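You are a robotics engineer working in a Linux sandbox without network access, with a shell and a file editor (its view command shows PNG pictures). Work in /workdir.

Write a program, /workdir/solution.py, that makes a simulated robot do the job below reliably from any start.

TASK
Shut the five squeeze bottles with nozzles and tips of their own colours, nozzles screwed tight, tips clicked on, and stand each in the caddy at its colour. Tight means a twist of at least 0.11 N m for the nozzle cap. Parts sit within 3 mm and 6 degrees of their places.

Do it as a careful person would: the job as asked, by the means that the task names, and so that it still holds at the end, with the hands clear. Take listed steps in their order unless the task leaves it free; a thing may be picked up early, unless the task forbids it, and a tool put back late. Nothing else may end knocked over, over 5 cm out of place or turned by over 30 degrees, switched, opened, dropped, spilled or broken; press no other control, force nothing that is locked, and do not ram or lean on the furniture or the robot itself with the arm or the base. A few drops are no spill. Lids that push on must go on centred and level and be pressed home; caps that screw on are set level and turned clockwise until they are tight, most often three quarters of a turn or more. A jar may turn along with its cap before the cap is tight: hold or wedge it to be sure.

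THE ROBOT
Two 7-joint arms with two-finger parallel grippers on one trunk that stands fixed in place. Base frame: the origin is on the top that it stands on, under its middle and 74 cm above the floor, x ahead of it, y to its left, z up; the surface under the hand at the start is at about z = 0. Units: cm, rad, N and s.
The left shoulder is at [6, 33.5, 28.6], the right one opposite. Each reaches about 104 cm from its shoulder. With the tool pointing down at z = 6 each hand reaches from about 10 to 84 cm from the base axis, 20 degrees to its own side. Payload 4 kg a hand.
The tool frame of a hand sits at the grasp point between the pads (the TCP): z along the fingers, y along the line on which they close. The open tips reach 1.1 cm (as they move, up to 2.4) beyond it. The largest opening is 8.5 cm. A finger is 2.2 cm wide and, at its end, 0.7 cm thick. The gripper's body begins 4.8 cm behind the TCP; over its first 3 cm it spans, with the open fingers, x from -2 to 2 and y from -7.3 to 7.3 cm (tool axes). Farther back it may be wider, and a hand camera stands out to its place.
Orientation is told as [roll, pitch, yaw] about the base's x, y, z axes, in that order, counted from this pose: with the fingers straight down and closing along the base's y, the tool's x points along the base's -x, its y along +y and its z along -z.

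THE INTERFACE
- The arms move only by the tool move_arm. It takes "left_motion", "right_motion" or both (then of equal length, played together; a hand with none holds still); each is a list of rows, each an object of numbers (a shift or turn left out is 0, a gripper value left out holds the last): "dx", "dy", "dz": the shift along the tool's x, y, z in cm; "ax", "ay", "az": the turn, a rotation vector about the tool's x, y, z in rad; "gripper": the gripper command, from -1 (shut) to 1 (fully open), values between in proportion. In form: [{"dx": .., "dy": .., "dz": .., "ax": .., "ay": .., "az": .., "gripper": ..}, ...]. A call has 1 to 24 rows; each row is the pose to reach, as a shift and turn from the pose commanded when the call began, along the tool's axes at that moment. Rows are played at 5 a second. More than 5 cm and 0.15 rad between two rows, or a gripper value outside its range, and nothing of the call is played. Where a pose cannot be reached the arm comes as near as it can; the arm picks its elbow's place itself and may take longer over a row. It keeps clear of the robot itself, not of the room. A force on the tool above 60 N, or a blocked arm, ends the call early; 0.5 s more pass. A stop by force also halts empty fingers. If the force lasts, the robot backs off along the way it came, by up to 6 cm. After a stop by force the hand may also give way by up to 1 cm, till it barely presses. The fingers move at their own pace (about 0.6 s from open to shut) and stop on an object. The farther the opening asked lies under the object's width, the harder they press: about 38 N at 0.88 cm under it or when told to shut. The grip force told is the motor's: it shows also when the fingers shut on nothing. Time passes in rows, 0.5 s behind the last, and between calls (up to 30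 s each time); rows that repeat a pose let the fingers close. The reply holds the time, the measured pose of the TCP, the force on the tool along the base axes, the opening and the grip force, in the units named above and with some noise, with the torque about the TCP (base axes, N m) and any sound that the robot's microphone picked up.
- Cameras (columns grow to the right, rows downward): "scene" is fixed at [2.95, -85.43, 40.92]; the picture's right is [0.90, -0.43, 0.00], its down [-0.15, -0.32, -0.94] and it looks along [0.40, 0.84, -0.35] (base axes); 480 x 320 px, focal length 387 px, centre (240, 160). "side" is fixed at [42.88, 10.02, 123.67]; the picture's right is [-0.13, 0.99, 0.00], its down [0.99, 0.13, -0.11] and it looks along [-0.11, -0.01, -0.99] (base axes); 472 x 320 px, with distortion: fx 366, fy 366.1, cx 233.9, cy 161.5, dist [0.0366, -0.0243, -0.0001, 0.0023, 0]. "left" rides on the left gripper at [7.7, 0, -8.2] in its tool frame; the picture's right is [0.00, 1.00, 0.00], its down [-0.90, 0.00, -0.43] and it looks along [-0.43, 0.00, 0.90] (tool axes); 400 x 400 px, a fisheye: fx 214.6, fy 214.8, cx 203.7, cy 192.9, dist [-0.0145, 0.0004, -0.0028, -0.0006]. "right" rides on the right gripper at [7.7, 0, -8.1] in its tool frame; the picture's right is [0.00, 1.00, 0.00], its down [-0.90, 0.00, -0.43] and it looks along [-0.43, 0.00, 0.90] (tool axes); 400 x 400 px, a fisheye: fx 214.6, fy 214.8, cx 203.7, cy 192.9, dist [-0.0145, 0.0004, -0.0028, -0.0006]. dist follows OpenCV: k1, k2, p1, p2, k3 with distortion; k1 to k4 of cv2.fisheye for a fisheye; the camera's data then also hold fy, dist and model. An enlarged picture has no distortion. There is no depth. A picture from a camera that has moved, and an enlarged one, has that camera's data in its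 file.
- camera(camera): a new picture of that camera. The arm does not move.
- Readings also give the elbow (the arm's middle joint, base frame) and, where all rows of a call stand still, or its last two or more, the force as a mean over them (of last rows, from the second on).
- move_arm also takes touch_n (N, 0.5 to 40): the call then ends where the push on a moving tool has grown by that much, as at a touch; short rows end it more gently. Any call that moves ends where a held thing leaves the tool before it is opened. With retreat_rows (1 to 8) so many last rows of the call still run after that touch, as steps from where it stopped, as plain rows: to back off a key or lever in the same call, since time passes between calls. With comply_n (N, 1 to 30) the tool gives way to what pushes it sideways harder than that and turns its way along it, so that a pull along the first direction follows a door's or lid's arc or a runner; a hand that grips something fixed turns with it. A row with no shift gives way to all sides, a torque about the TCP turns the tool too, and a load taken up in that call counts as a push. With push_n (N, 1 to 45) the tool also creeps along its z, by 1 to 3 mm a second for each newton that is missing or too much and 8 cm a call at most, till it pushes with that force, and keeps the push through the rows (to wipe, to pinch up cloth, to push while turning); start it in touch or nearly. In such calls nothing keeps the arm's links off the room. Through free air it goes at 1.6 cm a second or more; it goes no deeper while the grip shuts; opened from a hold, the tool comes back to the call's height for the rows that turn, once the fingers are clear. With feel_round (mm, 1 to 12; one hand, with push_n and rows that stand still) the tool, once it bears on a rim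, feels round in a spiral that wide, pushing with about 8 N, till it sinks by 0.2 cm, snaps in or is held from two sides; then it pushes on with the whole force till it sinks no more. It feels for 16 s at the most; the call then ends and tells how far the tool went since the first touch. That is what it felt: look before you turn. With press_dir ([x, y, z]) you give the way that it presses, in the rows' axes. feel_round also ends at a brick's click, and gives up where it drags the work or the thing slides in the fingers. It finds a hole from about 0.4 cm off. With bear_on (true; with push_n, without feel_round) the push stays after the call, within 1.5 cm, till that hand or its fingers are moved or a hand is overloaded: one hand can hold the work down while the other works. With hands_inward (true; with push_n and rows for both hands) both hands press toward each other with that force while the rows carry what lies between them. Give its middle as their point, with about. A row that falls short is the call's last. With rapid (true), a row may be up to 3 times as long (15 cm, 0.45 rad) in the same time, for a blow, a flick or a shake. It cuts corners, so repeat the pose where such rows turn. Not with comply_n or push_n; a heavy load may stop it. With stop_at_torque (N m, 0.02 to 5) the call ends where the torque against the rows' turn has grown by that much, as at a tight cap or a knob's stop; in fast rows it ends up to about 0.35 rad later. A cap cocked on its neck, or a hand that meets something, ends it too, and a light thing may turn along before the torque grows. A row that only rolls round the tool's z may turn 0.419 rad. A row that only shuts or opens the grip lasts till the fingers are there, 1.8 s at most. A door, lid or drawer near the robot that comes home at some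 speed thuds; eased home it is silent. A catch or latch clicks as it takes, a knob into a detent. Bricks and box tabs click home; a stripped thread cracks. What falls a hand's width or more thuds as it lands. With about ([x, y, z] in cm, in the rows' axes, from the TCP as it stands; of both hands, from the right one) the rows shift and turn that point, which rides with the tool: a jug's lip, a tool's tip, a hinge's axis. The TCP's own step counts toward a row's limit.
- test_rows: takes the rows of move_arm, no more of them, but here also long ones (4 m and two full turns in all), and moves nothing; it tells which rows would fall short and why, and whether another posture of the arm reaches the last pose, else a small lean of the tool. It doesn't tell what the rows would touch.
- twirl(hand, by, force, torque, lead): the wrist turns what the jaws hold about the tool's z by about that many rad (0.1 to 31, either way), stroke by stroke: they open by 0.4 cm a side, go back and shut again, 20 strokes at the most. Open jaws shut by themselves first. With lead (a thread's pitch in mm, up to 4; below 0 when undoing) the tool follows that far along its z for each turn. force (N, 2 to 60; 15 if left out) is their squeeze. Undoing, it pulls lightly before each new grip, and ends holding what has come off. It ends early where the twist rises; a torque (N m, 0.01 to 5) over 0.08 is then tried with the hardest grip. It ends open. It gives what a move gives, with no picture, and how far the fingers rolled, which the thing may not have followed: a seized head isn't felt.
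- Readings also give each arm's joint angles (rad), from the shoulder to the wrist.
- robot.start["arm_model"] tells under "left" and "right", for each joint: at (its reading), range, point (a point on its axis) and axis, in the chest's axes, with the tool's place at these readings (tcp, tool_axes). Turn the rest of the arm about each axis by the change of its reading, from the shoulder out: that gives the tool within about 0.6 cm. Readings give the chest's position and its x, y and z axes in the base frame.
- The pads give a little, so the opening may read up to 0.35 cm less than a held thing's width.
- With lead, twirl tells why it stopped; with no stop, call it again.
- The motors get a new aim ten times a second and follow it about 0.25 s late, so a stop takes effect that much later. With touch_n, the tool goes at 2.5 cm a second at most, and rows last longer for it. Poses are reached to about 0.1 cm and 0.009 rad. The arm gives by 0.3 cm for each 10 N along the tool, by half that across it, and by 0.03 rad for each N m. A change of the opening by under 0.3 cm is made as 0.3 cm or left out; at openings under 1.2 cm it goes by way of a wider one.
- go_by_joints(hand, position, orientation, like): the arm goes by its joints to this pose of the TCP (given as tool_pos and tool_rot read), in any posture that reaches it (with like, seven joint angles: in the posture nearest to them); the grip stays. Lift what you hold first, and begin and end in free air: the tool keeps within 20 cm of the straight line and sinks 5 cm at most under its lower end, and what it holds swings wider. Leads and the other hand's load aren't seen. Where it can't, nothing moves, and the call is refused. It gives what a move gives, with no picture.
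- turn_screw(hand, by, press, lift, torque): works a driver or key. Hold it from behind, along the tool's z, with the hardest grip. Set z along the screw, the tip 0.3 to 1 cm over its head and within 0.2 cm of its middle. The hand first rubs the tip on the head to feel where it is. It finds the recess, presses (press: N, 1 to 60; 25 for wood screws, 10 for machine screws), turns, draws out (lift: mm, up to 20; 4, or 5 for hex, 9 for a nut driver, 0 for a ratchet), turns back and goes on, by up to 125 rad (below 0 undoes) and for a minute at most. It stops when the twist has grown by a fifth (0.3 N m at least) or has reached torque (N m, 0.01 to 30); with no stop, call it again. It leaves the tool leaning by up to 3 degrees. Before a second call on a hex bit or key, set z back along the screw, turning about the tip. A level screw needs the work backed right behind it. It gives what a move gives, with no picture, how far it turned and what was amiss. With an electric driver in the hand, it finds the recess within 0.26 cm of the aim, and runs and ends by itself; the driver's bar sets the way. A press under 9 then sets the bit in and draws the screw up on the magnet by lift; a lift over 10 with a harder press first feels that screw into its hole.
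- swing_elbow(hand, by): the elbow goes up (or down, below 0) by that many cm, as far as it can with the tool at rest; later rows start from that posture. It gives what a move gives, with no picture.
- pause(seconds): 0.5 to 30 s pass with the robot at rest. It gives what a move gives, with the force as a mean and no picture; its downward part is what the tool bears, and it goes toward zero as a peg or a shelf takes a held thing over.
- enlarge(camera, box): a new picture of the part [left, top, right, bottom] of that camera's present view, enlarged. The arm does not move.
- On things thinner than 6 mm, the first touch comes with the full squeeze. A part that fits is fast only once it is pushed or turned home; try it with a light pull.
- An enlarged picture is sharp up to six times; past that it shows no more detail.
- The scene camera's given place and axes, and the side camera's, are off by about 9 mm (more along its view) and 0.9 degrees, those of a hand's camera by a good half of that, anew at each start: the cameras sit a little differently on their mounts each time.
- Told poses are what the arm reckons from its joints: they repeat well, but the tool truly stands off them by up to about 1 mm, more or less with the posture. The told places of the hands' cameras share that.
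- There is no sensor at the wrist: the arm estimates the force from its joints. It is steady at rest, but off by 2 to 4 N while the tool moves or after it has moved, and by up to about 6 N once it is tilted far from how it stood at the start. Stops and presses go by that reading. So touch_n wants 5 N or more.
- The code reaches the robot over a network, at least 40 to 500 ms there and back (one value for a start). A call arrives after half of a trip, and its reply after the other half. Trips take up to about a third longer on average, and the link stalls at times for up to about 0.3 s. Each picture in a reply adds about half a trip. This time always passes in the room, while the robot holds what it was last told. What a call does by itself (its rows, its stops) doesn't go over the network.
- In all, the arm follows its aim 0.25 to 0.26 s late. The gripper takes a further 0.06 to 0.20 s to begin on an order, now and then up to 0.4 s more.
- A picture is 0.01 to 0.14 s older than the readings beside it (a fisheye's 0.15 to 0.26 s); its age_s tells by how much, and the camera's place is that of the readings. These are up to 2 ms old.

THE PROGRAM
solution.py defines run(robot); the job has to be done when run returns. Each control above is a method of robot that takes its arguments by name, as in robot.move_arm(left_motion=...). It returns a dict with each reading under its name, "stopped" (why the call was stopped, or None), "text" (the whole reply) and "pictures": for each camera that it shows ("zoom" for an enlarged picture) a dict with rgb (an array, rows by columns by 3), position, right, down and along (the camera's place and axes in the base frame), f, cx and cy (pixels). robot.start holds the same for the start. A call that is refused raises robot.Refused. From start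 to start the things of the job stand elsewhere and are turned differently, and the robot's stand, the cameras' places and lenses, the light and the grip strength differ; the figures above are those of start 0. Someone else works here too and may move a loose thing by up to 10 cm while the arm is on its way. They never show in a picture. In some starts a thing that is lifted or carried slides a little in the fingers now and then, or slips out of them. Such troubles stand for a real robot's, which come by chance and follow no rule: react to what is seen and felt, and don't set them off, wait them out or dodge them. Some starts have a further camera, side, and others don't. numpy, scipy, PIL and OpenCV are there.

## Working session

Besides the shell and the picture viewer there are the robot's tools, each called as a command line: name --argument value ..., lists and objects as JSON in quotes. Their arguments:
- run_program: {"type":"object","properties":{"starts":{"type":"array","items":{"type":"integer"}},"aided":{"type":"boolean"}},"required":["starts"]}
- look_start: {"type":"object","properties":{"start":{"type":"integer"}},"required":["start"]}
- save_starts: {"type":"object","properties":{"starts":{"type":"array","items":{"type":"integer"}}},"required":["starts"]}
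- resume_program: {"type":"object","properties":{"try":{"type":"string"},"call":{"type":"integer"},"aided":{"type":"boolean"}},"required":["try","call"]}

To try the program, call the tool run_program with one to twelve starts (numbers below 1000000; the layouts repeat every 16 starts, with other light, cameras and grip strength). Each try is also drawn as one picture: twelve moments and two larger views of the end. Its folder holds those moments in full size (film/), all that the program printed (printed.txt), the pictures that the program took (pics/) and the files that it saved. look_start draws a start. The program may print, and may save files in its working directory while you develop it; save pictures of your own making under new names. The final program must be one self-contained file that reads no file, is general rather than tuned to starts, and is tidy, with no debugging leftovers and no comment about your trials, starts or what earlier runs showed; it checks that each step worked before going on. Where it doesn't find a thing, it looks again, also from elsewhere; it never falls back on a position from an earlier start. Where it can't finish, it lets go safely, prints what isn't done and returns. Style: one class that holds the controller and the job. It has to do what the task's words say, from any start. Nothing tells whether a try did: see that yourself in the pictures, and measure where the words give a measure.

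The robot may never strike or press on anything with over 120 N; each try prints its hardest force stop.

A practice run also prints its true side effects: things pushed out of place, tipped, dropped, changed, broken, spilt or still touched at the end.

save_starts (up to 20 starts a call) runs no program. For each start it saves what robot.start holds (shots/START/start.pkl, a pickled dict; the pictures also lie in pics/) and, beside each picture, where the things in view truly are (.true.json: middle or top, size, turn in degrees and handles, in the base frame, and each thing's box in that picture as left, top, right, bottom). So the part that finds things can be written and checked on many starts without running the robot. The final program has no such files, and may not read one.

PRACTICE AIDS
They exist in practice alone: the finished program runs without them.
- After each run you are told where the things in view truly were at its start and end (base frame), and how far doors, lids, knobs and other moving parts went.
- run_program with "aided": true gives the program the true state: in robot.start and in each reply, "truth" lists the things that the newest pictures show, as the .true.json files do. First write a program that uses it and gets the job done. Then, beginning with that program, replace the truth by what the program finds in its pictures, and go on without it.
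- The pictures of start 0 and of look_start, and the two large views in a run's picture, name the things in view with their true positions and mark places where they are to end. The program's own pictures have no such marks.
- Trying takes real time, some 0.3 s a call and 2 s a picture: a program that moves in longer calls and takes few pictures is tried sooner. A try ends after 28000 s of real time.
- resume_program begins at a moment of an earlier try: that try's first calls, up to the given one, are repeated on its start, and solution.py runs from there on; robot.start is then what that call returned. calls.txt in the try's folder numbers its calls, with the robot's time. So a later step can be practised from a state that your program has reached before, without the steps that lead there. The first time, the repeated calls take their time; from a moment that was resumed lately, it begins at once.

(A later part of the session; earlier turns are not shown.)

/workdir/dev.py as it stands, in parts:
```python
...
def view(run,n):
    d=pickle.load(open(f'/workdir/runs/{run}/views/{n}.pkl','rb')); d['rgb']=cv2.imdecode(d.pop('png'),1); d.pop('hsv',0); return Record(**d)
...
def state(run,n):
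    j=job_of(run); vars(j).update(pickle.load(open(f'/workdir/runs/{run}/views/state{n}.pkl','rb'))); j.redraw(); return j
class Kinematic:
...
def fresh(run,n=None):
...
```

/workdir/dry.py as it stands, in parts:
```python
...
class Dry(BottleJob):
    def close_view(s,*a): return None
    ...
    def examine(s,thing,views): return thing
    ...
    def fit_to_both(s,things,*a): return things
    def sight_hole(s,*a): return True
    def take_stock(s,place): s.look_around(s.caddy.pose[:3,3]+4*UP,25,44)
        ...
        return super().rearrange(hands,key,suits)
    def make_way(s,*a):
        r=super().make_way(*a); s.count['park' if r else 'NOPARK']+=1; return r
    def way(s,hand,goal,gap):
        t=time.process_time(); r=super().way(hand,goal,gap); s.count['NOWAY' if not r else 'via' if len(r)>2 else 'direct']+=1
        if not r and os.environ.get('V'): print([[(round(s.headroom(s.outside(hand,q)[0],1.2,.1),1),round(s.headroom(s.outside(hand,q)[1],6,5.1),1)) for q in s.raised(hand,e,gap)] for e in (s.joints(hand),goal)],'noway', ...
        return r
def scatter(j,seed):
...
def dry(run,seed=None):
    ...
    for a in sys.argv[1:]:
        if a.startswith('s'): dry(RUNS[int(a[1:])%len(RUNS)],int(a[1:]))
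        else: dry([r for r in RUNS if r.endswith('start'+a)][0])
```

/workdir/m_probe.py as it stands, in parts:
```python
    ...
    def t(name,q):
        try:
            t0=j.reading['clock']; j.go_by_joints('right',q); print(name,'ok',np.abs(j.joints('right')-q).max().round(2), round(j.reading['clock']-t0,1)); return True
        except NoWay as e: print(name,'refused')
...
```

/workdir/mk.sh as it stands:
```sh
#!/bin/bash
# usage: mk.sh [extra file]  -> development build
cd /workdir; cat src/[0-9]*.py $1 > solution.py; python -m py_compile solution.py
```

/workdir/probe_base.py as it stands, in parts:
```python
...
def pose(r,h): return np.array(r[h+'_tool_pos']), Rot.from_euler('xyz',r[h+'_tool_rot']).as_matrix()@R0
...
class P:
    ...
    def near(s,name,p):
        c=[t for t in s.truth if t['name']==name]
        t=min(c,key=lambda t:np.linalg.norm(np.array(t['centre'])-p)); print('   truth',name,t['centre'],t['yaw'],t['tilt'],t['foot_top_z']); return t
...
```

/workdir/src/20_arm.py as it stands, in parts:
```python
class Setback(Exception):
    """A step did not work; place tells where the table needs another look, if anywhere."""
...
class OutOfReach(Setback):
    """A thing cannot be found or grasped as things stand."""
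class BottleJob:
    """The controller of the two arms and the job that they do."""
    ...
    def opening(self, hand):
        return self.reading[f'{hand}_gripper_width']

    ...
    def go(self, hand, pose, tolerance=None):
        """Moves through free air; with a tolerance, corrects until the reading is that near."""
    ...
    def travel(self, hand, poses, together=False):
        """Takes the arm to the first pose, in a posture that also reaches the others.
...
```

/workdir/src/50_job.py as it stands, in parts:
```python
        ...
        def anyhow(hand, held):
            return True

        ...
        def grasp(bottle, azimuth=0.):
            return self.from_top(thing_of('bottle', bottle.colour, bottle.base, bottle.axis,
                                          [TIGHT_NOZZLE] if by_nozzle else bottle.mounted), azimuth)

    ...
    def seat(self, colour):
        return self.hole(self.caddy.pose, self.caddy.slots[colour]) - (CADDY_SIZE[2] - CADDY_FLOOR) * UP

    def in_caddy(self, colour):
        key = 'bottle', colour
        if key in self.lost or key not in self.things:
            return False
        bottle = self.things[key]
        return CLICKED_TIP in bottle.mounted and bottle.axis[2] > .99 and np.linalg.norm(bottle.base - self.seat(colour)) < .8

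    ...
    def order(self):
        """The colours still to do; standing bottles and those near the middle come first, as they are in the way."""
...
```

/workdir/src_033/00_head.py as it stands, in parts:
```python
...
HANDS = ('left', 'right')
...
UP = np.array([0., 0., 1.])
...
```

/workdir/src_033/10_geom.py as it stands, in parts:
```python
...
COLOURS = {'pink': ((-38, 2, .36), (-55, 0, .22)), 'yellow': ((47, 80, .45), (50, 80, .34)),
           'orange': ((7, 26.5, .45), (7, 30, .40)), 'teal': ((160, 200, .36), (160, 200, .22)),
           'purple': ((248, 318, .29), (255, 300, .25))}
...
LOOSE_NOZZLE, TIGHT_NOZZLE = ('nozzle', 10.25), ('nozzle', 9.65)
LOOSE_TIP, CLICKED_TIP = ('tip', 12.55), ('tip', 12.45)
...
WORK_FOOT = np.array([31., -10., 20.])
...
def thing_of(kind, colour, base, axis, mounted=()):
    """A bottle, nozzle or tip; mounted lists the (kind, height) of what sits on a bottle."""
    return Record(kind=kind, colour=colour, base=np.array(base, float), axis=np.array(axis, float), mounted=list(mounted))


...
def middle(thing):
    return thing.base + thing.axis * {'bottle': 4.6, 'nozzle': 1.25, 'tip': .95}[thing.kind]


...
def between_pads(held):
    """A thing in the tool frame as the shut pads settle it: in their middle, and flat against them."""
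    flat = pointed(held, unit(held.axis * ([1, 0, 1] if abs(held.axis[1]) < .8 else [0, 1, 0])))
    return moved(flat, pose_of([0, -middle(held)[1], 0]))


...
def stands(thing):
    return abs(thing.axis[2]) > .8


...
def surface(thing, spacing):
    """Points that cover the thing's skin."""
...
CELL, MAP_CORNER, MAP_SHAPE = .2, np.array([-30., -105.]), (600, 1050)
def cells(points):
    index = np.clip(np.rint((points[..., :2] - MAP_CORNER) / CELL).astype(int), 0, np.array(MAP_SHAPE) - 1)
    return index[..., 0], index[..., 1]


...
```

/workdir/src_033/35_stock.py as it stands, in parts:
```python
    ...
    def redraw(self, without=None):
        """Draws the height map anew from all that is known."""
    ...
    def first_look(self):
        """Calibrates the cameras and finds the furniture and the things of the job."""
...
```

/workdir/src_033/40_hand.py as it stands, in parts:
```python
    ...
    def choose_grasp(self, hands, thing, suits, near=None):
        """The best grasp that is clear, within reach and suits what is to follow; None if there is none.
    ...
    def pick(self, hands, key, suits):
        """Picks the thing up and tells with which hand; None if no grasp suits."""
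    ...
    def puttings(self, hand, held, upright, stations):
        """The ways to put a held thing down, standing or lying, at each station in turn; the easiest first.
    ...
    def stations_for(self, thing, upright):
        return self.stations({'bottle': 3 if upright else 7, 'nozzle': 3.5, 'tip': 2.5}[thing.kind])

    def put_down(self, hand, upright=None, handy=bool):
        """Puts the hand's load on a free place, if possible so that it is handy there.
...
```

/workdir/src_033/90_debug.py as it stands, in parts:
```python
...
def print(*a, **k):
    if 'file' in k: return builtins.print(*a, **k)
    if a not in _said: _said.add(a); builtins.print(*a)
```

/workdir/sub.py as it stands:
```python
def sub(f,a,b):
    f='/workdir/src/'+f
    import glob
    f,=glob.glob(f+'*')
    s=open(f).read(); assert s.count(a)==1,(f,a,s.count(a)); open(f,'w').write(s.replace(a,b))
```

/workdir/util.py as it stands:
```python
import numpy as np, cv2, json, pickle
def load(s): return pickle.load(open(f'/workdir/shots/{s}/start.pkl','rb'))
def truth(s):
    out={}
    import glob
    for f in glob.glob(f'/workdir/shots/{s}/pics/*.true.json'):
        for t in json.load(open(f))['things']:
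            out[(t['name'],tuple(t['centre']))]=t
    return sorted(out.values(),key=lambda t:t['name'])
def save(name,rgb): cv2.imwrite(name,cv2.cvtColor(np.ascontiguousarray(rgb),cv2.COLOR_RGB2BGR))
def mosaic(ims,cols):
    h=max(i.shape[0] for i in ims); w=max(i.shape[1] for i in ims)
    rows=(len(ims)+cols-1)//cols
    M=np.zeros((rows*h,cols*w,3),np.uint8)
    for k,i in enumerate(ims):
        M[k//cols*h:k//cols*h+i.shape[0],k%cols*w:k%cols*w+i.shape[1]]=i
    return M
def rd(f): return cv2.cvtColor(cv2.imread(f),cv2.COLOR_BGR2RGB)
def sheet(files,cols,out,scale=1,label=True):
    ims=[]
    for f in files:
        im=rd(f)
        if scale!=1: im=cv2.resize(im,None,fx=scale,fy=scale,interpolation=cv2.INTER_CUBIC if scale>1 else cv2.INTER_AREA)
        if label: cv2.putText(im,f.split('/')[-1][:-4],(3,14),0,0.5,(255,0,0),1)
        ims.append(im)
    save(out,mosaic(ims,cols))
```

```bash
cd /workdir; export OMP_NUM_THREADS=1 OPENBLAS_NUM_THREADS=1; cat > e2.py <<'EOF'
from sub import sub
sub('40','''            return (cost + 2 * sum(np.abs(pose - tried).max() < .35 for tried in self.failed_grasps)
                    + (0 if near is None else 3 * min(1., np.linalg.norm(pose[:3, :3] - near[:3, :3]))))
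''','''            return cost + (0 if near is None else 3 * min(1., np.linalg.norm(pose[:3, :3] - near[:3, :3])))
''')
sub('40','''            try:
                self.travel(hand, grasp.poses)
            except NoWay:
                self.failed_grasps.append(grasp.pose)
                continue
            views = [self.close_view(hand, centre, radius)]
            seen = self.examine(thing, views)
            if seen:
                self.go(hand, grasp.poses[1])
                views.append(self.close_view(hand, centre, radius))
                seen = self.examine(thing, views)
            if not seen:
                self.misses.append((key, middle(thing)))
                self.lost.add(key)
                continue
''','''            try:
                self.travel(hand, grasp.poses)
                views = [self.close_view(hand, centre, radius)]
                seen = self.examine(thing, views)
                if seen:
                    self.go(hand, grasp.poses[1])
                    views.append(self.close_view(hand, centre, radius))
                    seen = self.examine(thing, views)
            except NoWay:
                continue
            if not seen:
                self.doubt(key)
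                continue
''')
sub('40','''        raise Setback(f'no sure grasp on the''','''        self.doubt(key)
        raise Setback(f'no sure grasp on the''')
sub('40','''            self.failed_grasps.append(grasp.pose)
            raise''','''            self.failures[hand].append(grasp.pose)
            if self.opening(hand) < .5:
                self.doubt(key)
            raise''')
sub('40','''        for skew, tilt, aside in itertools.product(np.arange(16) * np.pi / 8, range(-45, 46, 15), (0, -.6, .6)):
''','''        manners = [(0, -.6), (0, .6)] + [(tilt, 0) for tilt in (0, -15, 15, -25, 25, -35, 35, -45, 45, -55, 55)]
        for skew, (tilt, aside) in itertools.product(np.arange(36) * np.pi / 18, manners):
''')
sub('35','''    def search(self, key):''','''    def doubt(self, key):
        """Counts a thing as lost, and its last place against it, since a paint stain may have been taken for it."""
        self.misses.append((key, middle(self.things[key])))
        self.lost.add(key)

    def search(self, key):''')
sub('35','''        if key in self.lost:
            raise OutOfReach(''','''        if key in self.lost:
            self.misses = [miss for miss in self.misses if miss[0] != key]
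            raise OutOfReach(''')
sub('35','''                         - .1 * (0 < level.axis[2] < 1)
''','''                         - .1 * (0 < level.axis[2] < 1) - .002 * np.linalg.norm(middle(thing) - middle(like))
''')
EOF
python e2.py; sed -i 's/j.redraw(); return j$/j.failures={h:[] for h in HANDS}; j.redraw(); return j/' dev.py; sed -i 's/    def sight_hole(s,\*a): return True/&\n    def sits_on_bottle(s,*a): return False/' dry.py; ./mk.sh; (python dry.py 9 0 3 11 s5 s13 > d1.txt & python dry.py 1 2 4 8 s31 s2 > d2.txt; wait); cat d1.txt d2.txt | cut -c1-300; cat m_one.py m_probe.py | head -60
```

```text
029_start9 None cpu 28 gap 2.6 {'direct': 120, 'park': 24, 'via': 4} R:t-orange R:b-pink R:b-yellow | OK
029_start0 None cpu 34 gap 2.4 {'direct': 234, 'park': 27, 'via': 3} R:t-teal R:b-pink R:t-pink R:t-yellow R:t-yellow R:t-yellow R:t-yellow R:t-yellow R:t-yellow | yellow: the yellow tip cannot be grasped x3; not done: yellow
029_start3 None cpu 32 gap 2.3 {'direct': 152, 'park': 26, 'via': 1} R:t-teal R:b-orange R:b-purple R:b-pink R:n-yellow R:t-yellow | OK
029_start11 None cpu 27 gap 2.2 {'direct': 128, 'park': 22} R:b-teal R:b-purple | OK
028_start8 5 cpu 34 gap 2.4 {'direct': 139, 'park': 22, 'via': 7} R:n-yellow R:b-orange R:b-pink R:b-purple R:n-teal R:t-teal | OK
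029_start9 13 cpu 38 gap 2.3 {'direct': 138, 'park': 24, 'via': 3} R:n-purple R:t-purple R:b-orange R:b-teal R:n-teal R:b-yellow R:t-yellow R:n-yellow R:t-yellow | OK
023_start1 None cpu 27 gap 2.3 {'direct': 126, 'park': 21, 'via': 1} R:t-purple R:b-pink | OK
029_start2 None cpu 28 gap 2.4 {'direct': 133, 'park': 25, 'via': 2} R:b-pink R:b-yellow | OK
029_start4 None cpu 26 gap 2.2 {'direct': 127, 'park': 20} R:b-teal R:t-teal R:b-purple | OK
028_start8 None cpu 24 gap 2.2 {'direct': 118, 'park': 17, 'via': 1} R:t-orange | OK
028_start5 31 cpu 31 gap 2.2 {'direct': 213, 'park': 19, 'via': 6} R:n-pink R:n-pink R:t-purple R:b-yellow R:n-pink R:n-pink R:n-pink R:n-pink | pink: the pink nozzle cannot be grasped x3; not done: pink
028_start13 2 cpu 31 gap 2.7 {'direct': 213, 'park': 26, 'via': 1} R:b-purple R:t-teal R:b-teal R:n-teal R:b-pink R:b-yellow R:b-yellow R:b-yellow | yellow: the yellow bottle cannot be grasped x3; not done: yellow
MAX_SETBACKS = 2
def MAIN(job):
    job.first_look()
    job.finish(job.order()[0])

def run(robot):
    st=dict(robot.start)
    import types
    s0=pickle.loads(b"\x80\x04\x95\xd8\x10\x00\x00\x00\x00\x00\x00}\x94(\x8c\x07stopped\x94N\x8c\x04text\x94X\xa4\x02\x00\x00clock: 0.0\nleft_tool_pos: [44.38, 12.13, 28.4]\nleft_tool_rot: [0.0, 0.0, 0.0]\nleft_force: [0.0, 0.0, 0.0]\nleft_moment: [0.0, 0.0, 0.0]\nleft_gripper_width: 8.51\nleft_grasp_force: 0.0\nleft_joint angles: [0.124, 0.38, -0.538, 1.52, 0.199, 1.295, 2.457]\nleft_elbow: [21.3, 31.71, 67.81]\nright_tool_pos: [47.62, -26.14, 31.02]\nright_tool_rot: [0.0, 0.0, 0.0]\nright_force: [0.0, 0.0, 0.0]\nright_moment: [0.0, 0.0, 0.0]\nright_gripper_width: 8.51\nright_grasp_force: 0.0\nright_joint angles: [-0.62, 0.611, -1.358, 1.492, 0.595, 1.513, 2.41]\nright_elbow: [24.61, -47.59, 63.39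]\nchest position: [-0.01, -0.01, 28.57]\nchest axes: [[1.0, 0.0004, 0.0], [-0.0004, 1.0, 0.0], [0.0, 0.0, 1.0]]\x94\x8c\x05clock\x94G\x00\x00\x00\x00\x00\x00\x00\x00\x8c\rleft_tool_pos\x94]\x94(G@F0\xa3\xd7\n=qG@(B\x8f\\(\xf5\xc3G@<ffffffe\x8c\rleft_tool_rot\x94]\x94(G\x00\x00\x00\x00\x00\x00\x00\x00G\x00\x00\x00\x00\x00\x00\x00\x00G\x00\x00\x00\x00\x00\x00\x00\x00e\x8c\nleft_force\x94]\x94(G\x00\x00\x00\x00\x00\x00\x00\x00G\x00\x00\x00\x00\x00\x00\x00\x00G\x00\x00\x00\x00\x00\x00\x00\x00e\x8c\x0bleft_moment\x94]\x94(G\x00\x00\x00\x00\x00\x00\x00\x00G\x00\x00\x00\x00\x00\x00\x00\x00G\x00\x00\x00\x00\x00\x00\x00\x00e\x8c\x12left_gripper_width\x94G@!\x05\x1e\xb8Q\xeb\x85\x8c\x10left_grasp_force\x94G\x00\x00\x00\x00\x00\x00\x00\x00\x8c\x11left_joint angles\x94]\x94(G?\xbf\xbev\xc8\xb49XG?\xd8Q\xeb\x85\x1e\xb8RG\xbf\xe17K\xc6\xa7\xef\x9eG?\xf8Q\xeb\x85\x1e\xb8RG?\xc9x\xd4\xfd\xf3\xb6FG?\xf4\xb8Q\xeb\x85\x1e\xb8G@\x03\xa7\xef\x9d\xb2-\x0ee\x8c\nleft_elbow\x94]\x94(G@5L\xcc\xcc\xcc\xcc\xcdG@?\xb5\xc2\x8f\\(\xf6G@P\xf3\xd7\n=p\xa4e\x8c\x0eright_tool_pos\x94]\x94(G@G\xcf\\(\xf5\xc2\x8fG\xc0:#\xd7\n=p\xa4G@?\x05\x1e\xb8Q\xeb\x85e\x8c\x0eright_tool_rot\x94]\x94(G\x00\x00\x00\x00\x00\x00\x00\x00G\x00\x00\x00\x00\x00\x00\x00\x00G\x00\x00\x00\x00\x00\x00\x00\x00e\x8c\x0bright_force\x94]\x94(G\x00\x00\x00\x00\x00\x00\x00\x00G\x00\x00\x00\x00\x00\x00\x00\x00G\x00\x00\x00\x00\x00\x00\x00\x00e\x8c\x0cright_moment\x94]\x94(G\x00\x00\x00\x00\x00\x00\x00\x00G\x00\x00\x00\x00\x00\x00\x00\x00G\x00\x00\x00\x00\x00\x00\x00\x00e\x8c\x13right_gripper_width\x94G@!\x05\x1e\xb8Q\xeb\x85\x8c\x11right_grasp_force\x94G\x00\x00\x00\x00\x00\x00\x00\x00\x8c\x12right_joint angles\x94]\x94(G\xbf\xe3\xd7\n=p\xa3\xd7G?\xe3\x8dO\xdf;dZG\xbf\xf5\xba^5?|\xeeG?\xf7\xdf;dZ\x1c\xacG?\xe3\n=p\xa3\xd7\nG?\xf85?|\xed\x91hG@\x03G\xae\x14z\xe1He\x8c\x0bright_elbow\x94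]\x94(G@8\x9c(\xf5\xc2\x8f\\G\xc0G\xcb\x85\x1e\xb8Q\xecG@O\xb1\xeb\x85\x1e\xb8Re\x8c\x0echest position\x94]\x94(G\xbf\x84z\xe1G\xae\x14{G\xbf\x84z\xe1G\xae\x14{G@<\x91\xeb\x85\x1e\xb8Re\x8c\nchest axes\x94]\x94(]\x94(G?\xf0\x00\x00\x00\x00\x00\x00G?:6\xe2\xeb\x1cC-G\x00\x00\x00\x00\x00\x00\x00\x00e]\x94(G\xbf:6\xe2\xeb\x1cC-G?\xf0\x00\x00\x00\x00\x00\x00G\x00\x00\x00\x00\x00\x00\x00\x00e]\x94(G\x00\x00\x00\x00\x00\x00\x00\x00G\x00\x00\x00\x00\x00\x00\x00\x00G?\xf0\x00\x00\x00\x00\x00\x00ee\x8c\x08pictures\x94}\x94(\x8c\x04left\x94}\x94(\x8c\x08position\x94\x8c\x16numpy._core.multiarray\x94\x8c\x0c_reconstruct\x94\x93\x94\x8c\x05numpy\x94\x8c\x07ndarray\x94\x93\x94K\x00\x85\x94C\x01b\x94\x87\x94R\x94(K\x01K\x03\x85\x94h0\x8c\x05dtype\x94\x93\x94\x8c\x02f8\x94\x89\x88\x87\x94R\x94(K\x03\x8c\x01<\x94NNNJ\xff\xff\xff\xffJ\xff\xff\xff\xffK\x00t\x94b\x89C\x18\x8f\xc2\xf5(\\OB@\x9a\x99\x99\x99\x99\x99(@H\xe1z\x14\xaeGB@\x94t\x94b\x8c\x05right\x94h/h2K\x00\x85\x94h4\x87\x94R\x94(K\x01K\x03\x85\x94h<\x89C\x18\x15\x8cJ\xea\x044a\xbf\x00\x00\x00\x00\x00\x00\xf0?\xfa~j\xbct\x93X\xbf\x94t\x94b\x8c\x04down\x94h/h2K\x00\x85\x94h4\x87\x94R\x94(K\x01K\x03\x85\x94h<\x89C\x18\x88\x85Z\xd3\xbc\xe3\xec?{\x14\xaeG\xe1zd?\xc19#J{\x83\xdb?\x94t\x94b\x8c\x05along\x94h/h2K\x00\x85\x94h4\x87\x94R\x94(K\x01K\x03\x85\x94h<\x89C\x18\xc19#J{\x83\xdb?-C\x1c\xeb\xe26:\xbf\x88\x85Z\xd3\xbc\xe3\xec\xbf\x94t\x94b\x8c\x01f\x94G@j\xd333333\x8c\x02cx\x94G@ivfffff\x8c\x02cy\x94G@h\x1c\xcc\xcc\xcc\xcc\xcd\x8c\x02fy\x94G@j\xd9\x99\x99\x99\x99\x9a\x8c\x04dist\x94h/h2K\x00\x85\x94h4\x87\x94R\x94(K\x01K\x04\x85\x94h<\x89C \x19\x04V\x0e-\xb2\x8d\xbf-C\x1c\xeb\xe26:?\xc7\xba\xb8\x8d\x06\xf0f\xbfa2U0*\xa9C\xbf\x94t\x94b\x8c\x05model\x94\x8c\x07fisheye\x94\x8c\x05age_s\x94G?\xcb\xc6\xa7\xef\x9d\xb2-u\x8c\x05right\x94}\x94(\x8c\x08position\x94h/h2K\x00\x85\x94h4\x87\x94R\x94(K\x01K\x03\x85\x94h<\x89C\x18\x1f\x85\xebQ\xb8\xfeC@333333:\xc0\x9a\x99\x99\x99\x99\x99C@\x94t\x94b\x8c\x05right\x94h/h2K\x00\x85\x94h4\x87\x94R\x94(K\x01K\x03\x85\x94h<\x89C\x18\xfa~j\xbct\x93X\xbf\x00\x00\x00\x00\x00\x00\xf0?-C\x1c\xeb\xe26\x1a?\x94t\x94b\x8c\x04down\x94h/h2K\x00\x85\x94h4\x87\x94R\x94(K\x01K\x03\x85\x94h<\x89C\x18\xa5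,C\x1c\xeb\xe2\xec?\x94\xf6\x06_\x98LU?\x96\xb2\x0cq\xac\x8b\xdb?\x94t\x94b\x8c\x05along\x94h/h2K\x00\x85\x94h4\x87\x94R\x94(K\x01K\x03\x85\x94h<\x89C\x18\x96\xb2\x0cq\xac\x8b\xdb?\xc7\xba\xb8\x8d\x06\xf0F?\xa5,C\x1c\xeb\xe2\xec\xbf\x94t\x94bhVG@j\xd333333\x8c\x02cx\x94G@ivfffff\x8c\x02cy\x94G@h\x1c\xcc\xcc\xcc\xcc\xcd\x8c\x02fy\x94G@j\xd9\x99\x99\x99\x99\x9a\x8c\x04dist\x94h/h2K\x00\x85\x94h4\x87\x94R\x94(K\x01K\x04\x85\x94h<\x89C \x19\x04V\x0e-\xb2\x8d\xbf-C\x1c\xeb\xe26:?\xc7\xba\xb8\x8d\x06\xf0f\xbfa2U0*\xa9C\xbf\x94t\x94b\x8c\x05model\x94\x8c\x07fisheye\x94\x8c\x05age_s\x94G?\xcdp\xa3\xd7\n=quu\x8c\tarm_model\x94}\x94(\x8c\x04left\x94}\x94(\x8c\x02at\x94]\x94(G?\xbf\x8bX\x8e6\x8f\x08G?\xd8\\\xbb\xc2\xb9M\x94G\xbf\xe10\xd3\x06\xa2\xb1pG?\xf8T\x17C\xe9c\xdcG?\xc9laR*o?G?\xf4\xb6P\x1e%\x84\xf5G@\x03\xaa:\xd1\x8d%\xeee\x8c\x05range\x94]\x94(]\x94(G\xc0\x08oD\x91)\x88\x90G@\x08oD\x91)\x88\x90e]\x94(G\xc0\x01\x97\xc6\xfb\xd2s\xd6G@\x01\x97\xc6\xfb\xd2s\xd6e]\x94(G\xc0\x08oD\x91)\x88\x90G@\x08oD\x91)\x88\x90e]\x94(G?\xa1\xdf\xb98\x9bR\x00G@\x04>\xef^\xc8\x0cte]\x94(G\xc0\x08oD\x91)\x88\x90G@\x08oD\x91)\x88\x90e]\x94(G\xc0\x00V\x19\x11H\xfd\xa0G@\x00V\x19\x11H\xfd\xa0e]\x94(G\xc0\x08oD\x91)\x88\x90G@\x08oD\x91)\x88\x90ee\x8c\x05point\x94]\x94(]\x94(G@\x18\x00\x00\x00\x00\x00\x00G@@\x80\x00\x00\x00\x00\x00G\xc0)\xa8\xf5\xc2\x8f\\)e]\x94(G@\x18G\xae\x14z\xe1HG@@\xc3\xd7\n=p\xa4G\x00\x00\x00\x00\x00\x00\x00\x00e]\x94(G@+\xcc\xcc\xcc\xcc\xcc\xcdG@@\x9a\xe1G\xae\x14{G@3\x8a=p\xa3\xd7\ne]\x94(G@5J=p\xa3\xd7\nG@?\xbdp\xa3\xd7\n=G@C\x98Q\xeb\x85\x1e\xb8e]\x94(G@B=p\xa3\xd7\n=G@2\x91\xeb\x85\x1e\xb8RG@@\xd1\xeb\x85\x1e\xb8Re]\x94(G@F/\\(\xf5\xc2\x8fG@(=p\xa3\xd7\n=G@>\xc2\x8f\\(\xf5\xc3e]\x94(G@F/\\(\xf5\xc2\x8fG@(333333G@,\x05\x1e\xb8Q\xeb\x85ee\x8c\x04axis\x94]\x94(]\x94(G\x00\x00\x00\x00\x00\x00\x00\x00G\x00\x00\x00\x00\x00\x00\x00\x00G\xbf\xf0\x00\x00\x00\x00\x00\x00e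]\x94(G?\xbfo\xd2\x1f\xf2\xe4\x8fG?\xef\xc1\xbd\xa5\x11\x9c\xe0G\x00\x00\x00\x00\x00\x00\x00\x00e]\x94(G?\xd7\x97$tS\x8e\xf3G\xbf\xa7X\xe2\x19e+\xd4G?\xed\xb6E\xa1\xca\xc0\x83e]\x94(G?\xe2w\x9akP\xb0\xf2G?\xe9j\x16\x1eOv`G\xbf\xc8U2a|\x1b\xdae]\x94(G?\xe7\xe1\xb0\x89\xa0'RG\xbf\xe3o\xd2\x1f\xf2\xe4\x8fG\xbf\xd1j\x16\x1eOv`e]\x94(G?\xe42\xcaW\xa7\x86\xc2G?\xe8\xd1\xb7\x17X\xe2\x19G\xbf3\xa9*0U2ae]\x94(G?:6\xe2\xeb\x1cC-G\xbfF\xf0\x06\x8d\xb8\xba\xc7G\xbf\xf0\x00\x00\x00\x00\x00\x00ee\x8c\x06slides\x94]\x94(\x89\x89\x89\x89\x89\x89\x89e\x8c\x03tcp\x94]\x94(G@F/\\(\xf5\xc2\x8fG@(.\x14z\xe1G\xaeG\xbf\xc8Q\xeb\x85\x1e\xb8Re\x8c\ttool_axes\x94]\x94(]\x94(G\xbf\xf0\x00\x00\x00\x00\x00\x00G\xbf:6\xe2\xeb\x1cC-G\xbf:6\xe2\xeb\x1cC-e]\x94(G\xbf:6\xe2\xeb\x1cC-G?\xf0\x00\x00\x00\x00\x00\x00G\xbfF\xf0\x06\x8d\xb8\xba\xc7e]\x94(G?:6\xe2\xeb\x1cC-G\xbfF\xf0\x06\x8d\xb8\xba\xc7G\xbf\xf0\x00\x00\x00\x00\x00\x00eeu\x8c\x05right\x94}\x94(h\x93]\x94(G\xbf\xe3\xda\xce\xee\x0f<\xb4G?\xe3\x87\xe7\xc0n\x19\xb9G\xbf\xf5\xb9\xd5\xe4\xa3\x83'G?\xf7\xe2mH\x01\xf7QG?\xe3\x0f\xcf\x80\xdc3rG?\xf84\xa23\x9c\x0e\xbfG@\x03I\x02\xde\x00\xd1\xb7eh\x95]\x94(]\x94(G\xc0\x08oD\x91)\x88\x90G@\x08oD\x91)\x88\x90e]\x94(G\xc0\x01\x97\xc6\xfb\xd2s\xd6G@\x01\x97\xc6\xfb\xd2s\xd6e]\x94(G\xc0\x08oD\x91)\x88\x90G@\x08oD\x91)\x88\x90e]\x94(G?\xa1\xdf\xb98\x9bR\x00G@\x04>\xef^\xc8\x0cte]\x94(G\xc0\x08oD\x91)\x88\x90G@\x08oD\x91)\x88\x90e]\x94(G\xc0\x00V\x19\x11H\xfd\xa0G@\x00V\x19\x11H\xfd\xa0e]\x94(G\xc0\x08oD\x91)\x88\x90G@\x08oD\x91)\x88\x90eeh\x9e]\x94(]\x94(G@\x18\x00\x00\x00\x00\x00\x00G\xc0@\x80\x00\x00\x00\x00\x00G\xc0)\xa8\xf5\xc2\x8f\\)e]\x94(G@\x16\xc2\x8f\\(\xf5\xc3G\xc0@\xb8Q\xeb\x85\x1e\xb8G\x00\x00\x00\x00\x00\x00\x00\x00e]\x94(G@.B\x8f\\(\xf5\xc3G\xc0D|(\xf5\xc2\x8f\\G@1=p\xa3\xd7\n=e]\x94(G@8\x99\x99\x99\x99\x99\x9aG\xc0G\xc8\xf5\xc2\x8f\\)G@Ak\x85\x1e\xb8Q\xece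]\x94(G@C\xe1G\xae\x14z\xe1G\xc0@\xa2\x8f\\(\xf5\xc3G@A\x01G\xae\x14z\xe1e]\x94(G@G\xcf\\(\xf5\xc2\x8fG\xc0:333333G@@\xb4z\xe1G\xae\x14e]\x94(G@G\xcf\\(\xf5\xc2\x8fG\xc0:+\x85\x1e\xb8Q\xecG@0\xa8\xf5\xc2\x8f\\)eeh\xa7]\x94(]\x94(G\x00\x00\x00\x00\x00\x00\x00\x00G\x00\x00\x00\x00\x00\x00\x00\x00G?\xf0\x00\x00\x00\x00\x00\x00e]\x94(G?\xe2\x9a\xd4,<\x9e\xedG?\xea\t\x02\xde\x00\xd1\xb7G\x00\x00\x00\x00\x00\x00\x00\x00e]\x94(G\xbf\xdd\xd7\xdb\xf4\x87\xfc\xb9G?\xd5S&\x17\xc1\xbd\xa5G\xbf\xea9X\x10bM\xd3e]\x94(G\xbf\xe0\xeb\xed\xfaC\xfe]G?\xe4g8\x1d}\xbfHG?\xe1\xed(\x8c\xe7\x03\xb0e]\x94(G\xbf\xe7\xc9\x1d\x14\xe3\xbc\xd3G\xbf\xe5S\xf7\xce\xd9\x16\x87G?\xad!\xff.H\xe8\xa7e]\x94(G\xbf\xe5\\\xfa\xac\xd9\xe8>G?\xe7\xd3\xc3a\x13@OG\x00\x00\x00\x00\x00\x00\x00\x00e]\x94(G\xbfJ6\xe2\xeb\x1cC-G\xbfF\xf0\x06\x8d\xb8\xba\xc7G?\xf0\x00\x00\x00\x00\x00\x00eeh\xb0]\x94(\x89\x89\x89\x89\x89\x89\x89eh\xb2]\x94(G@G\xd0\xa3\xd7\n=qG\xc0:(\xf5\xc2\x8f\\)G@\x03\xae\x14z\xe1G\xaeeh\xb4]\x94(]\x94(G\xbf\xf0\x00\x00\x00\x00\x00\x00G\x00\x00\x00\x00\x00\x00\x00\x00G\xbfJ6\xe2\xeb\x1cC-e]\x94(G\x00\x00\x00\x00\x00\x00\x00\x00G?\xf0\x00\x00\x00\x00\x00\x00G?F\xf0\x06\x8d\xb8\xba\xc7e]\x94(G?J6\xe2\xeb\x1cC-G?F\xf0\x06\x8d\xb8\xba\xc7G\xbf\xf0\x00\x00\x00\x00\x00\x00eeuuu.")
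    s0.update({k:v for k,v in st.items() if k!='pictures'})
    j=BottleJob(types.SimpleNamespace(start=s0)); j.robot=robot

    a=j.joints('right'); b=np.array([-0.683, 0.592, -0.989, 1.644, -0.742, 1.702, 2.006])
    def t(name,q):
        try:
            t0=j.reading['clock']; j.go_by_joints('right',q); print(name,'ok',np.abs(j.joints('right')-q).max().round(2), round(j.reading['clock']-t0,1)); return True
        except NoWay as e: print(name,'refused')
    def back():
        t('  back',a)
    if t('b',b): back()
    if t('b again',b): back()
    for s in (.25,.5,.75,.9):
        if t(f'share {s}',a+s*(b-a)):
            t('  on to b',b); back()
    for k in range(7):
        q=b.copy(); q[k]=a[k]
        if j.forward('right',q)[0][2,3]>20 and t(f'without joint {k+1}',q): back()
```

```bash
cd /workdir; export OMP_NUM_THREADS=1 OPENBLAS_NUM_THREADS=1; rm -f m_probe.py; cat > t45.py <<'EOF'
from dry import *
def hm(j,c,R=13):
    i,k=cells(np.array(c[:2],float)); r=int(R/CELL); H=np.maximum(j.heights,j.stand)[i-r:i+r,k-r:k+r]
    im=cv2.applyColorMap(np.uint8(np.clip(np.sqrt(H.clip(0))*50,0,255)),cv2.COLORMAP_VIRIDIS)[...,::-1]; im=cv2.resize(im,(520,520),interpolation=0)
    return im[::-1,::-1].copy()
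ims=[]
j=fresh('033_start0'); t=j.things['tip','yellow']; print(t.base,t.axis); ims.append(hm(j,middle(t)))
print([ (int(x),round(float(j.heights[cells(np.array([x,.3]))]),1)) for x in np.arange(40,58,1.)])
j=fresh('028_start13'); scatter(j,2); t=j.things['bottle','yellow']; print(t.base,t.axis); ims.append(hm(j,middle(t)))
for n in range(200,260):
    v=view('033_start0',n)
    if len(v.rgb)==400 and np.linalg.norm(v.told[:2,3]-[44,3])<6 and v.hand=='right': print(n); ims.append(cv2.resize(v.rgb,(520,520))); break
save('v/a.png',mosaic(ims,3))
EOF
python t45.py
```

```text
[47.52  0.36  0.65] [-0.99 -0.15  0.  ]
[(40, 4.2), (41, 4.2), (42, 4.2), (43, 0.0), (44, 0.0), (45, 0.0), (46, 1.3), (47, 1.3), (48, 0.0), (49, 0.0), (50, 0.0), (51, 1.5), (52, 3.2), (53, 5.0), (54, 6.7), (55, 8.5), (56, 10.2), (57, 12.0)]
[ 5.21 21.42  2.05] [-0.7  -0.71  0.  ]
220
```

View /workdir/v/a.png

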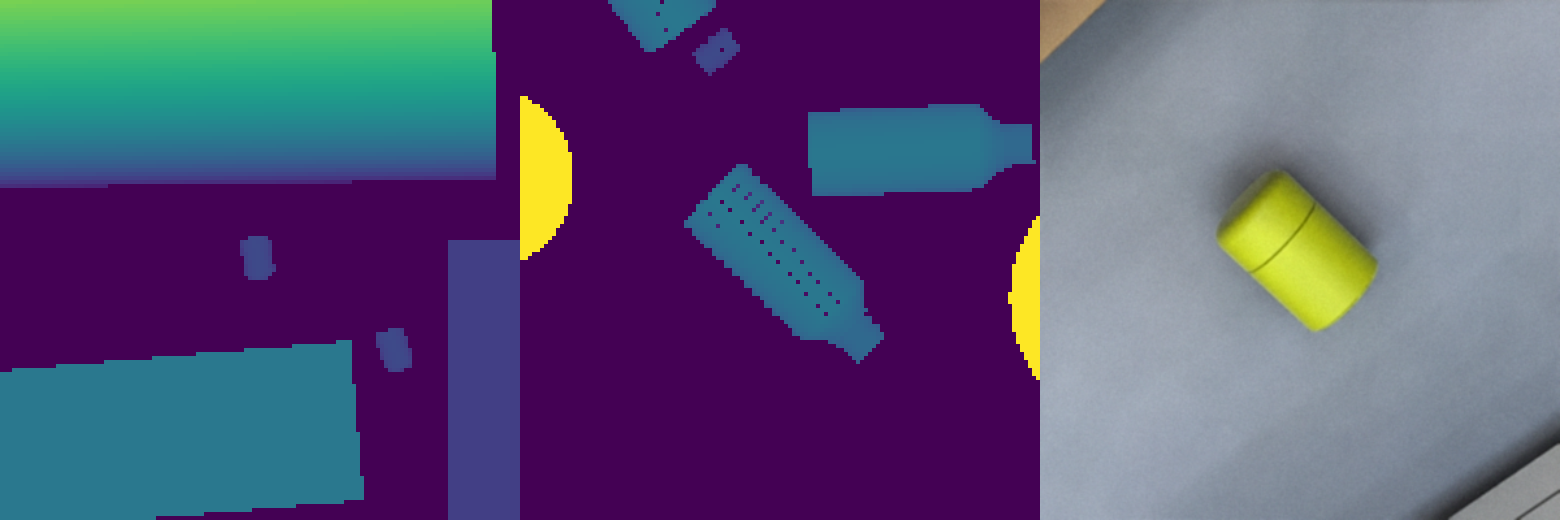

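```bash
cd /workdir; export OMP_NUM_THREADS=1 OPENBLAS_NUM_THREADS=1; cat > e3.py <<'EOF'
from sub import sub
sub('40','''    def rearrange(self, hands, key, suits):
        """Moves a thing to a free place where these hands find a grasp that suits; a standing bottle stays standing if it can."""
        thing = self.things[key]
        for upright in (True, False) if thing.kind == 'bottle' and stands(thing) else (False,):
            stations = self.stations_for(thing, upright)
            hand = self.pick([hand for hand in HANDS if not self.held[hand]], key,
                             lambda hand, held: any(self.puttings(hand, between_pads(held), upright, stations)))
            if hand:
                return self.put_down(hand, upright, lambda result: self.choose_grasp(hands, result, suits))
        raise OutOfReach(f'the {key[1]} {key[0]} cannot be grasped')
''','''    def relocate(self, key, handy):
        """Moves a thing to a free place where it is handy, and tells whether it could; a standing bottle stays standing if it can."""
        thing = self.things[key]
        for upright in (True, False) if thing.kind == 'bottle' and stands(thing) else (False,):
            stations = self.stations_for(thing, upright)
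            hand = self.pick(self.free_hands(), key, lambda hand, held: any(self.puttings(hand, between_pads(held), upright, stations)))
            if hand:
                self.put_down(hand, upright, handy)
                return True
        return False

    def grasp_cost(self, hands, key, things):
        """How hard the thing would be to take if the table held these things."""
        actual, self.things = self.things, things
        grasp = self.choose_grasp(hands, actual[key], anyhow)
        self.things = actual
        self.redraw()
        return grasp.cost if grasp else np.inf

    def rearrange(self, hands, key, suits):
        """Moves a thing to where these hands find a grasp that suits, or else moves a neighbour that hems it in."""
        if self.relocate(key, lambda result: self.choose_grasp(hands, result, suits)):
            return
        centre = middle(self.things[key])
        neighbours = sorted(self.things.keys() - self.lost - {key},
                            key=lambda other: np.linalg.norm(surface(self.things[other], 1.)[:, :2] - centre[:2], axis=1).min())
        for count, neighbour in enumerate(neighbours[:7], 1):
            rest = {other: self.things[other] for other in neighbours[count:]}
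            if (self.grasp_cost(self.free_hands(), key, rest) < np.inf
                    and self.relocate(neighbour, lambda result: np.linalg.norm(middle(result) - centre) > 16)):
                return
        raise OutOfReach(f'the {key[1]} {key[0]} cannot be grasped')
''')
sub('20','''    def load(self, hand):''','''    def free_hands(self):
        return [hand for hand in HANDS if not self.held[hand]]

    def load(self, hand):''')
sub('35','''        free = [hand for hand in HANDS if not self.held[hand]]
''','''        free = self.free_hands()
''')
sub('35','''for mask in (steps | (heights > 1), heights > 6))''','''for mask in (steps | (heights > 1), heights > 4.15))''')
sub('10','''def angle_between(a, b):''','''def anyhow(hand, held):
    """Accepts any grasp."""
    return True


def angle_between(a, b):''')
sub('50','''        def anyhow(hand, held):
            return True

''','')
sub('50','''                grasp = self.choose_grasp(['right'], self.things[key], anyhow)
                if not grasp or grasp.cost > 7:
''','''                if self.grasp_cost(['right'], key, self.things) > 7:
''')
sub('50','''        """The colours still to do; standing bottles and those near the middle come first, as they are in the way."""
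        def priority(colour):
            bottle = self.things.get(('bottle', colour))
            if not bottle or ('bottle', colour) in self.lost:
                return np.inf
            return np.linalg.norm(bottle.base - WORK_FOOT) + 40 * (not stands(bottle))
        return sorted((colour for colour in COLOURS if not self.in_caddy(colour)), key=priority)
''','''        """The colours still to do, in a handy order.

        First come those with parts that a full caddy would hem in, then standing bottles and those near the middle.
        """
        full = self.things | {colour: thing_of('bottle', colour, self.seat(colour), UP, [TIGHT_NOZZLE, CLICKED_TIP]) for colour in COLOURS}

        def priority(colour):
            if ('bottle', colour) in self.lost:
                return np.inf
            bottle = self.things['bottle', colour]
            hemmed_in = any(self.grasp_cost(HANDS, key, full) > 1.5 + self.grasp_cost(HANDS, key, self.things)
                            for key in self.things.keys() - self.lost if key[1] == colour)
            return np.linalg.norm(bottle.base - WORK_FOOT) + 40 * (not stands(bottle)) - 100 * hemmed_in
        return sorted(self.undone(), key=priority)

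    def undone(self):
        return [colour for colour in COLOURS if not self.in_caddy(colour)]
''')
sub('50','''                if not self.order():
''','''                if not self.undone():
''')
sub('50','''        undone = self.order() if self.caddy else list(COLOURS)
''','''        undone = self.undone()
''')
EOF
python e3.py; ./mk.sh; cat > rooms.py <<'EOF'
from dev import *
import os
for r in sorted(os.listdir('runs')):
    if r.startswith('033'):
        j=state(r,min(int(f[5:-4]) for f in os.listdir(f'runs/{r}/views') if f.startswith('state')))
        pickle.dump(np.where((j.furniture==np.float32(.9))|(j.furniture==2),0,j.furniture),open(f'runs/{r}/room.pkl','wb'))
EOF
python rooms.py; sed -i "s/dry(\[r for r in RUNS if r.endswith('start'+a)\]\[0\])/dry([r for r in RUNS if r.endswith('start'+a)][-1])/; s/dry(RUNS\[int(a\[1:\])%len(RUNS)\]/dry([r for r in RUNS if r<'033'][int(a[1:])%len([r for r in RUNS if r<'033'])]/" dry.py
python - <<'EOF'
s=open('/workdir/dry.py').read()
s=s.replace("    def make_way(s,*a):","    def relocate(s,key,h):\n        r=super().relocate(key,h)\n        if r and s.notes[-1]!=f'R:{key[0][0]}-{key[1]}': s.notes.append(f'UNBLOCK:{key[0][0]}-{key[1]}')\n        return r\n    def order(s):\n        r=super().order(); s.notes.append('/'.join(c[:2] for c in r)); return r\n    def make_way(s,*a):")
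open('/workdir/dry.py','w').write(s)
EOF
(python dry.py 0 9 3 11 5 7 10 12 > d1.txt & python dry.py 1 2 4 8 13 6 s31 s2 > d2.txt; wait); cat d1.txt d2.txt | cut -c1-300
```

```text
033_start0 None cpu 37 gap 2.4 {'direct': 124, 'park': 19, 'via': 1} ye/te/or/pu/pi R:b-pink R:t-pink | OK
033_start9 None cpu 40 gap 2.6 {'direct': 123, 'park': 24, 'via': 3} pu/te/or/pi/ye R:t-orange R:b-pink R:b-yellow | OK
033_start3 None cpu 46 gap 2.3 {'direct': 152, 'park': 26, 'via': 1} te/or/pu/pi/ye R:t-teal R:b-orange R:b-purple R:b-pink R:n-yellow R:t-yellow | OK
033_start11 None cpu 37 gap 2.2 {'direct': 128, 'park': 22} or/pi/te/pu/ye R:b-teal R:b-purple | OK
033_start5 None cpu 36 gap 2.2 {'direct': 120, 'park': 18, 'via': 1} te/or/pu/pi/ye R:t-orange | OK
033_start7 None cpu 34 gap 2.2 {'direct': 117, 'park': 16, 'via': 1} te/or/pu/pi/ye R:b-yellow | OK
033_start10 None cpu 36 gap 2.2 {'direct': 134, 'park': 25, 'via': 1} te/or/pu/pi/ye R:b-pink R:t-pink | OK
029_start12 None cpu 31 gap 2.1 {'direct': 124, 'park': 21, 'via': 1} te/or/pu/pi/ye R:b-pink | OK
033_start1 None cpu 38 gap 2.3 {'direct': 126, 'park': 21, 'via': 1} te/pu/or/pi/ye R:t-purple R:b-pink | OK
033_start2 None cpu 38 gap 2.4 {'direct': 133, 'park': 25, 'via': 2} te/or/pu/pi/ye R:b-pink R:b-yellow | OK
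033_start4 None cpu 39 gap 2.2 {'direct': 125, 'park': 20} or/pi/ye/te/pu R:b-teal R:t-teal R:b-purple | OK
033_start8 None cpu 35 gap 2.2 {'direct': 118, 'park': 17, 'via': 1} te/or/pu/pi/ye R:t-orange | OK
033_start13 None cpu 35 gap 2.3 {'direct': 126, 'park': 23} te/or/pu/pi/ye R:b-yellow | OK
029_start6 None cpu 41 gap 2.4 {'direct': 138, 'park': 23, 'via': 2} te/or/pu/pi/ye R:n-teal R:b-pink R:t-pink R:b-yellow | OK
028_start5 31 cpu 47 gap 2.2 {'direct': 211, 'park': 19, 'via': 5} te/pi/pu/ye/or R:n-pink R:n-pink R:t-purple R:b-yellow pi R:n-pink R:n-pink pi R:n-pink R:n-pink | pink: the pink nozzle cannot be grasped x3; not done: pink
028_start13 2 cpu 43 gap 2.4 {'direct': 213, 'park': 26, 'via': 1} pu/te/pi/ye/or R:b-purple R:t-teal R:b-teal R:n-teal R:b-pink R:b-yellow ye R:b-yellow ye R:b-yellow | yellow: the yellow bottle cannot be grasped x3; not done: yellow
```

```bash
cd /workdir; export OMP_NUM_THREADS=1 OPENBLAS_NUM_THREADS=1; python - <<'EOF'
from sub import sub
sub('40','''        for count, neighbour in enumerate(neighbours[:7], 1):
            rest = {other: self.things[other] for other in neighbours[count:]}
            if (self.grasp_cost(self.free_hands(), key, rest) < np.inf
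                    and self.relocate(neighbour, lambda result: np.linalg.norm(middle(result) - centre) > 16)):
                return
        raise OutOfReach(f'the {key[1]} {key[0]} cannot be grasped')
''','''        in_way = next((neighbour for count, neighbour in enumerate(neighbours[:7], 1) if self.grasp_cost(
            self.free_hands(), key, {other: self.things[other] for other in neighbours[count:]}) < np.inf), None)
        if not (in_way and self.relocate(in_way, lambda result: np.linalg.norm(middle(result) - centre) > 16)):
            raise OutOfReach(f'the {key[1]} {key[0]} cannot be grasped')
''')
EOF
cat > t46.py <<'EOF'
from dry import *
Dry.order=lambda s: sorted(BottleJob.order(s),key=lambda c:c=='yellow')
dry('033_start0')
EOF
python t46.py | cut -c1-300
cat > m_corner.py <<'EOF'
MAX_SETBACKS = 2
def MAIN(job):
    job.first_look()
    key = max((k for k in job.things if k[0] == 'tip' and k not in job.lost), key=lambda k: job.things[k].base[0])
    print(key, job.lost)
    job.rearrange(['right'], key, anyhow)
    print('moved')
EOF
./mk.sh m_corner.py
```

```text
033_start0 None cpu 34 gap 2.4 {'direct': 171, 'park': 24, 'via': 1} R:b-pink R:t-pink R:t-yellow UNBLOCK:b-purple | OK
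```

run_program --starts '[9,25,41,57]' --aided true

```text
start 9: the simulator could not run this start; take another

start 25: the simulator could not run this start; take another

start 41: the simulator could not run this start; take another

start 57: the simulator could not run this start; take another
```

```bash
cd /workdir; df -h . /tmp | cat; du -sh runs; ls runs | tail -6; ls -la runs/034* 2>/dev/null | head -20; free -m; ps aux --sort=-%mem | head -5 | cut -c1-160; python -c "import solution" && echo import ok; rm -f log.txt
```

```text
Filesystem      Size  Used Avail Use% Mounted on
/dev/vda        252G   17G   65G  21% /
/dev/vda        252G   17G   65G  21% /
16G	runs
033_start3
033_start4
033_start5
033_start7
033_start8
033_start9
               total        used        free      shared  buff/cache   available
Mem:            3984         378        2629          13        1249        3606
Swap:              0           0           0
USER       PID %CPU %MEM    VSZ   RSS TTY      STAT START   TIME COMMAND
root         1  0.4  0.3  67180 14776 ?        S<Ll 01:41   2:48 /process_api --firecracker-init --addr 0.0.0.0:2024 --max-ws-buffer-size 32768 --block-local-co
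agent      450  0.0  0.1   6816  5736 ?        Ss   01:41   0:00 bash /dev/fd/3
agent     8948  0.0  0.1   7112  4212 ?        R    12:01   0:00 ps aux --sort=-%mem
import ok
```

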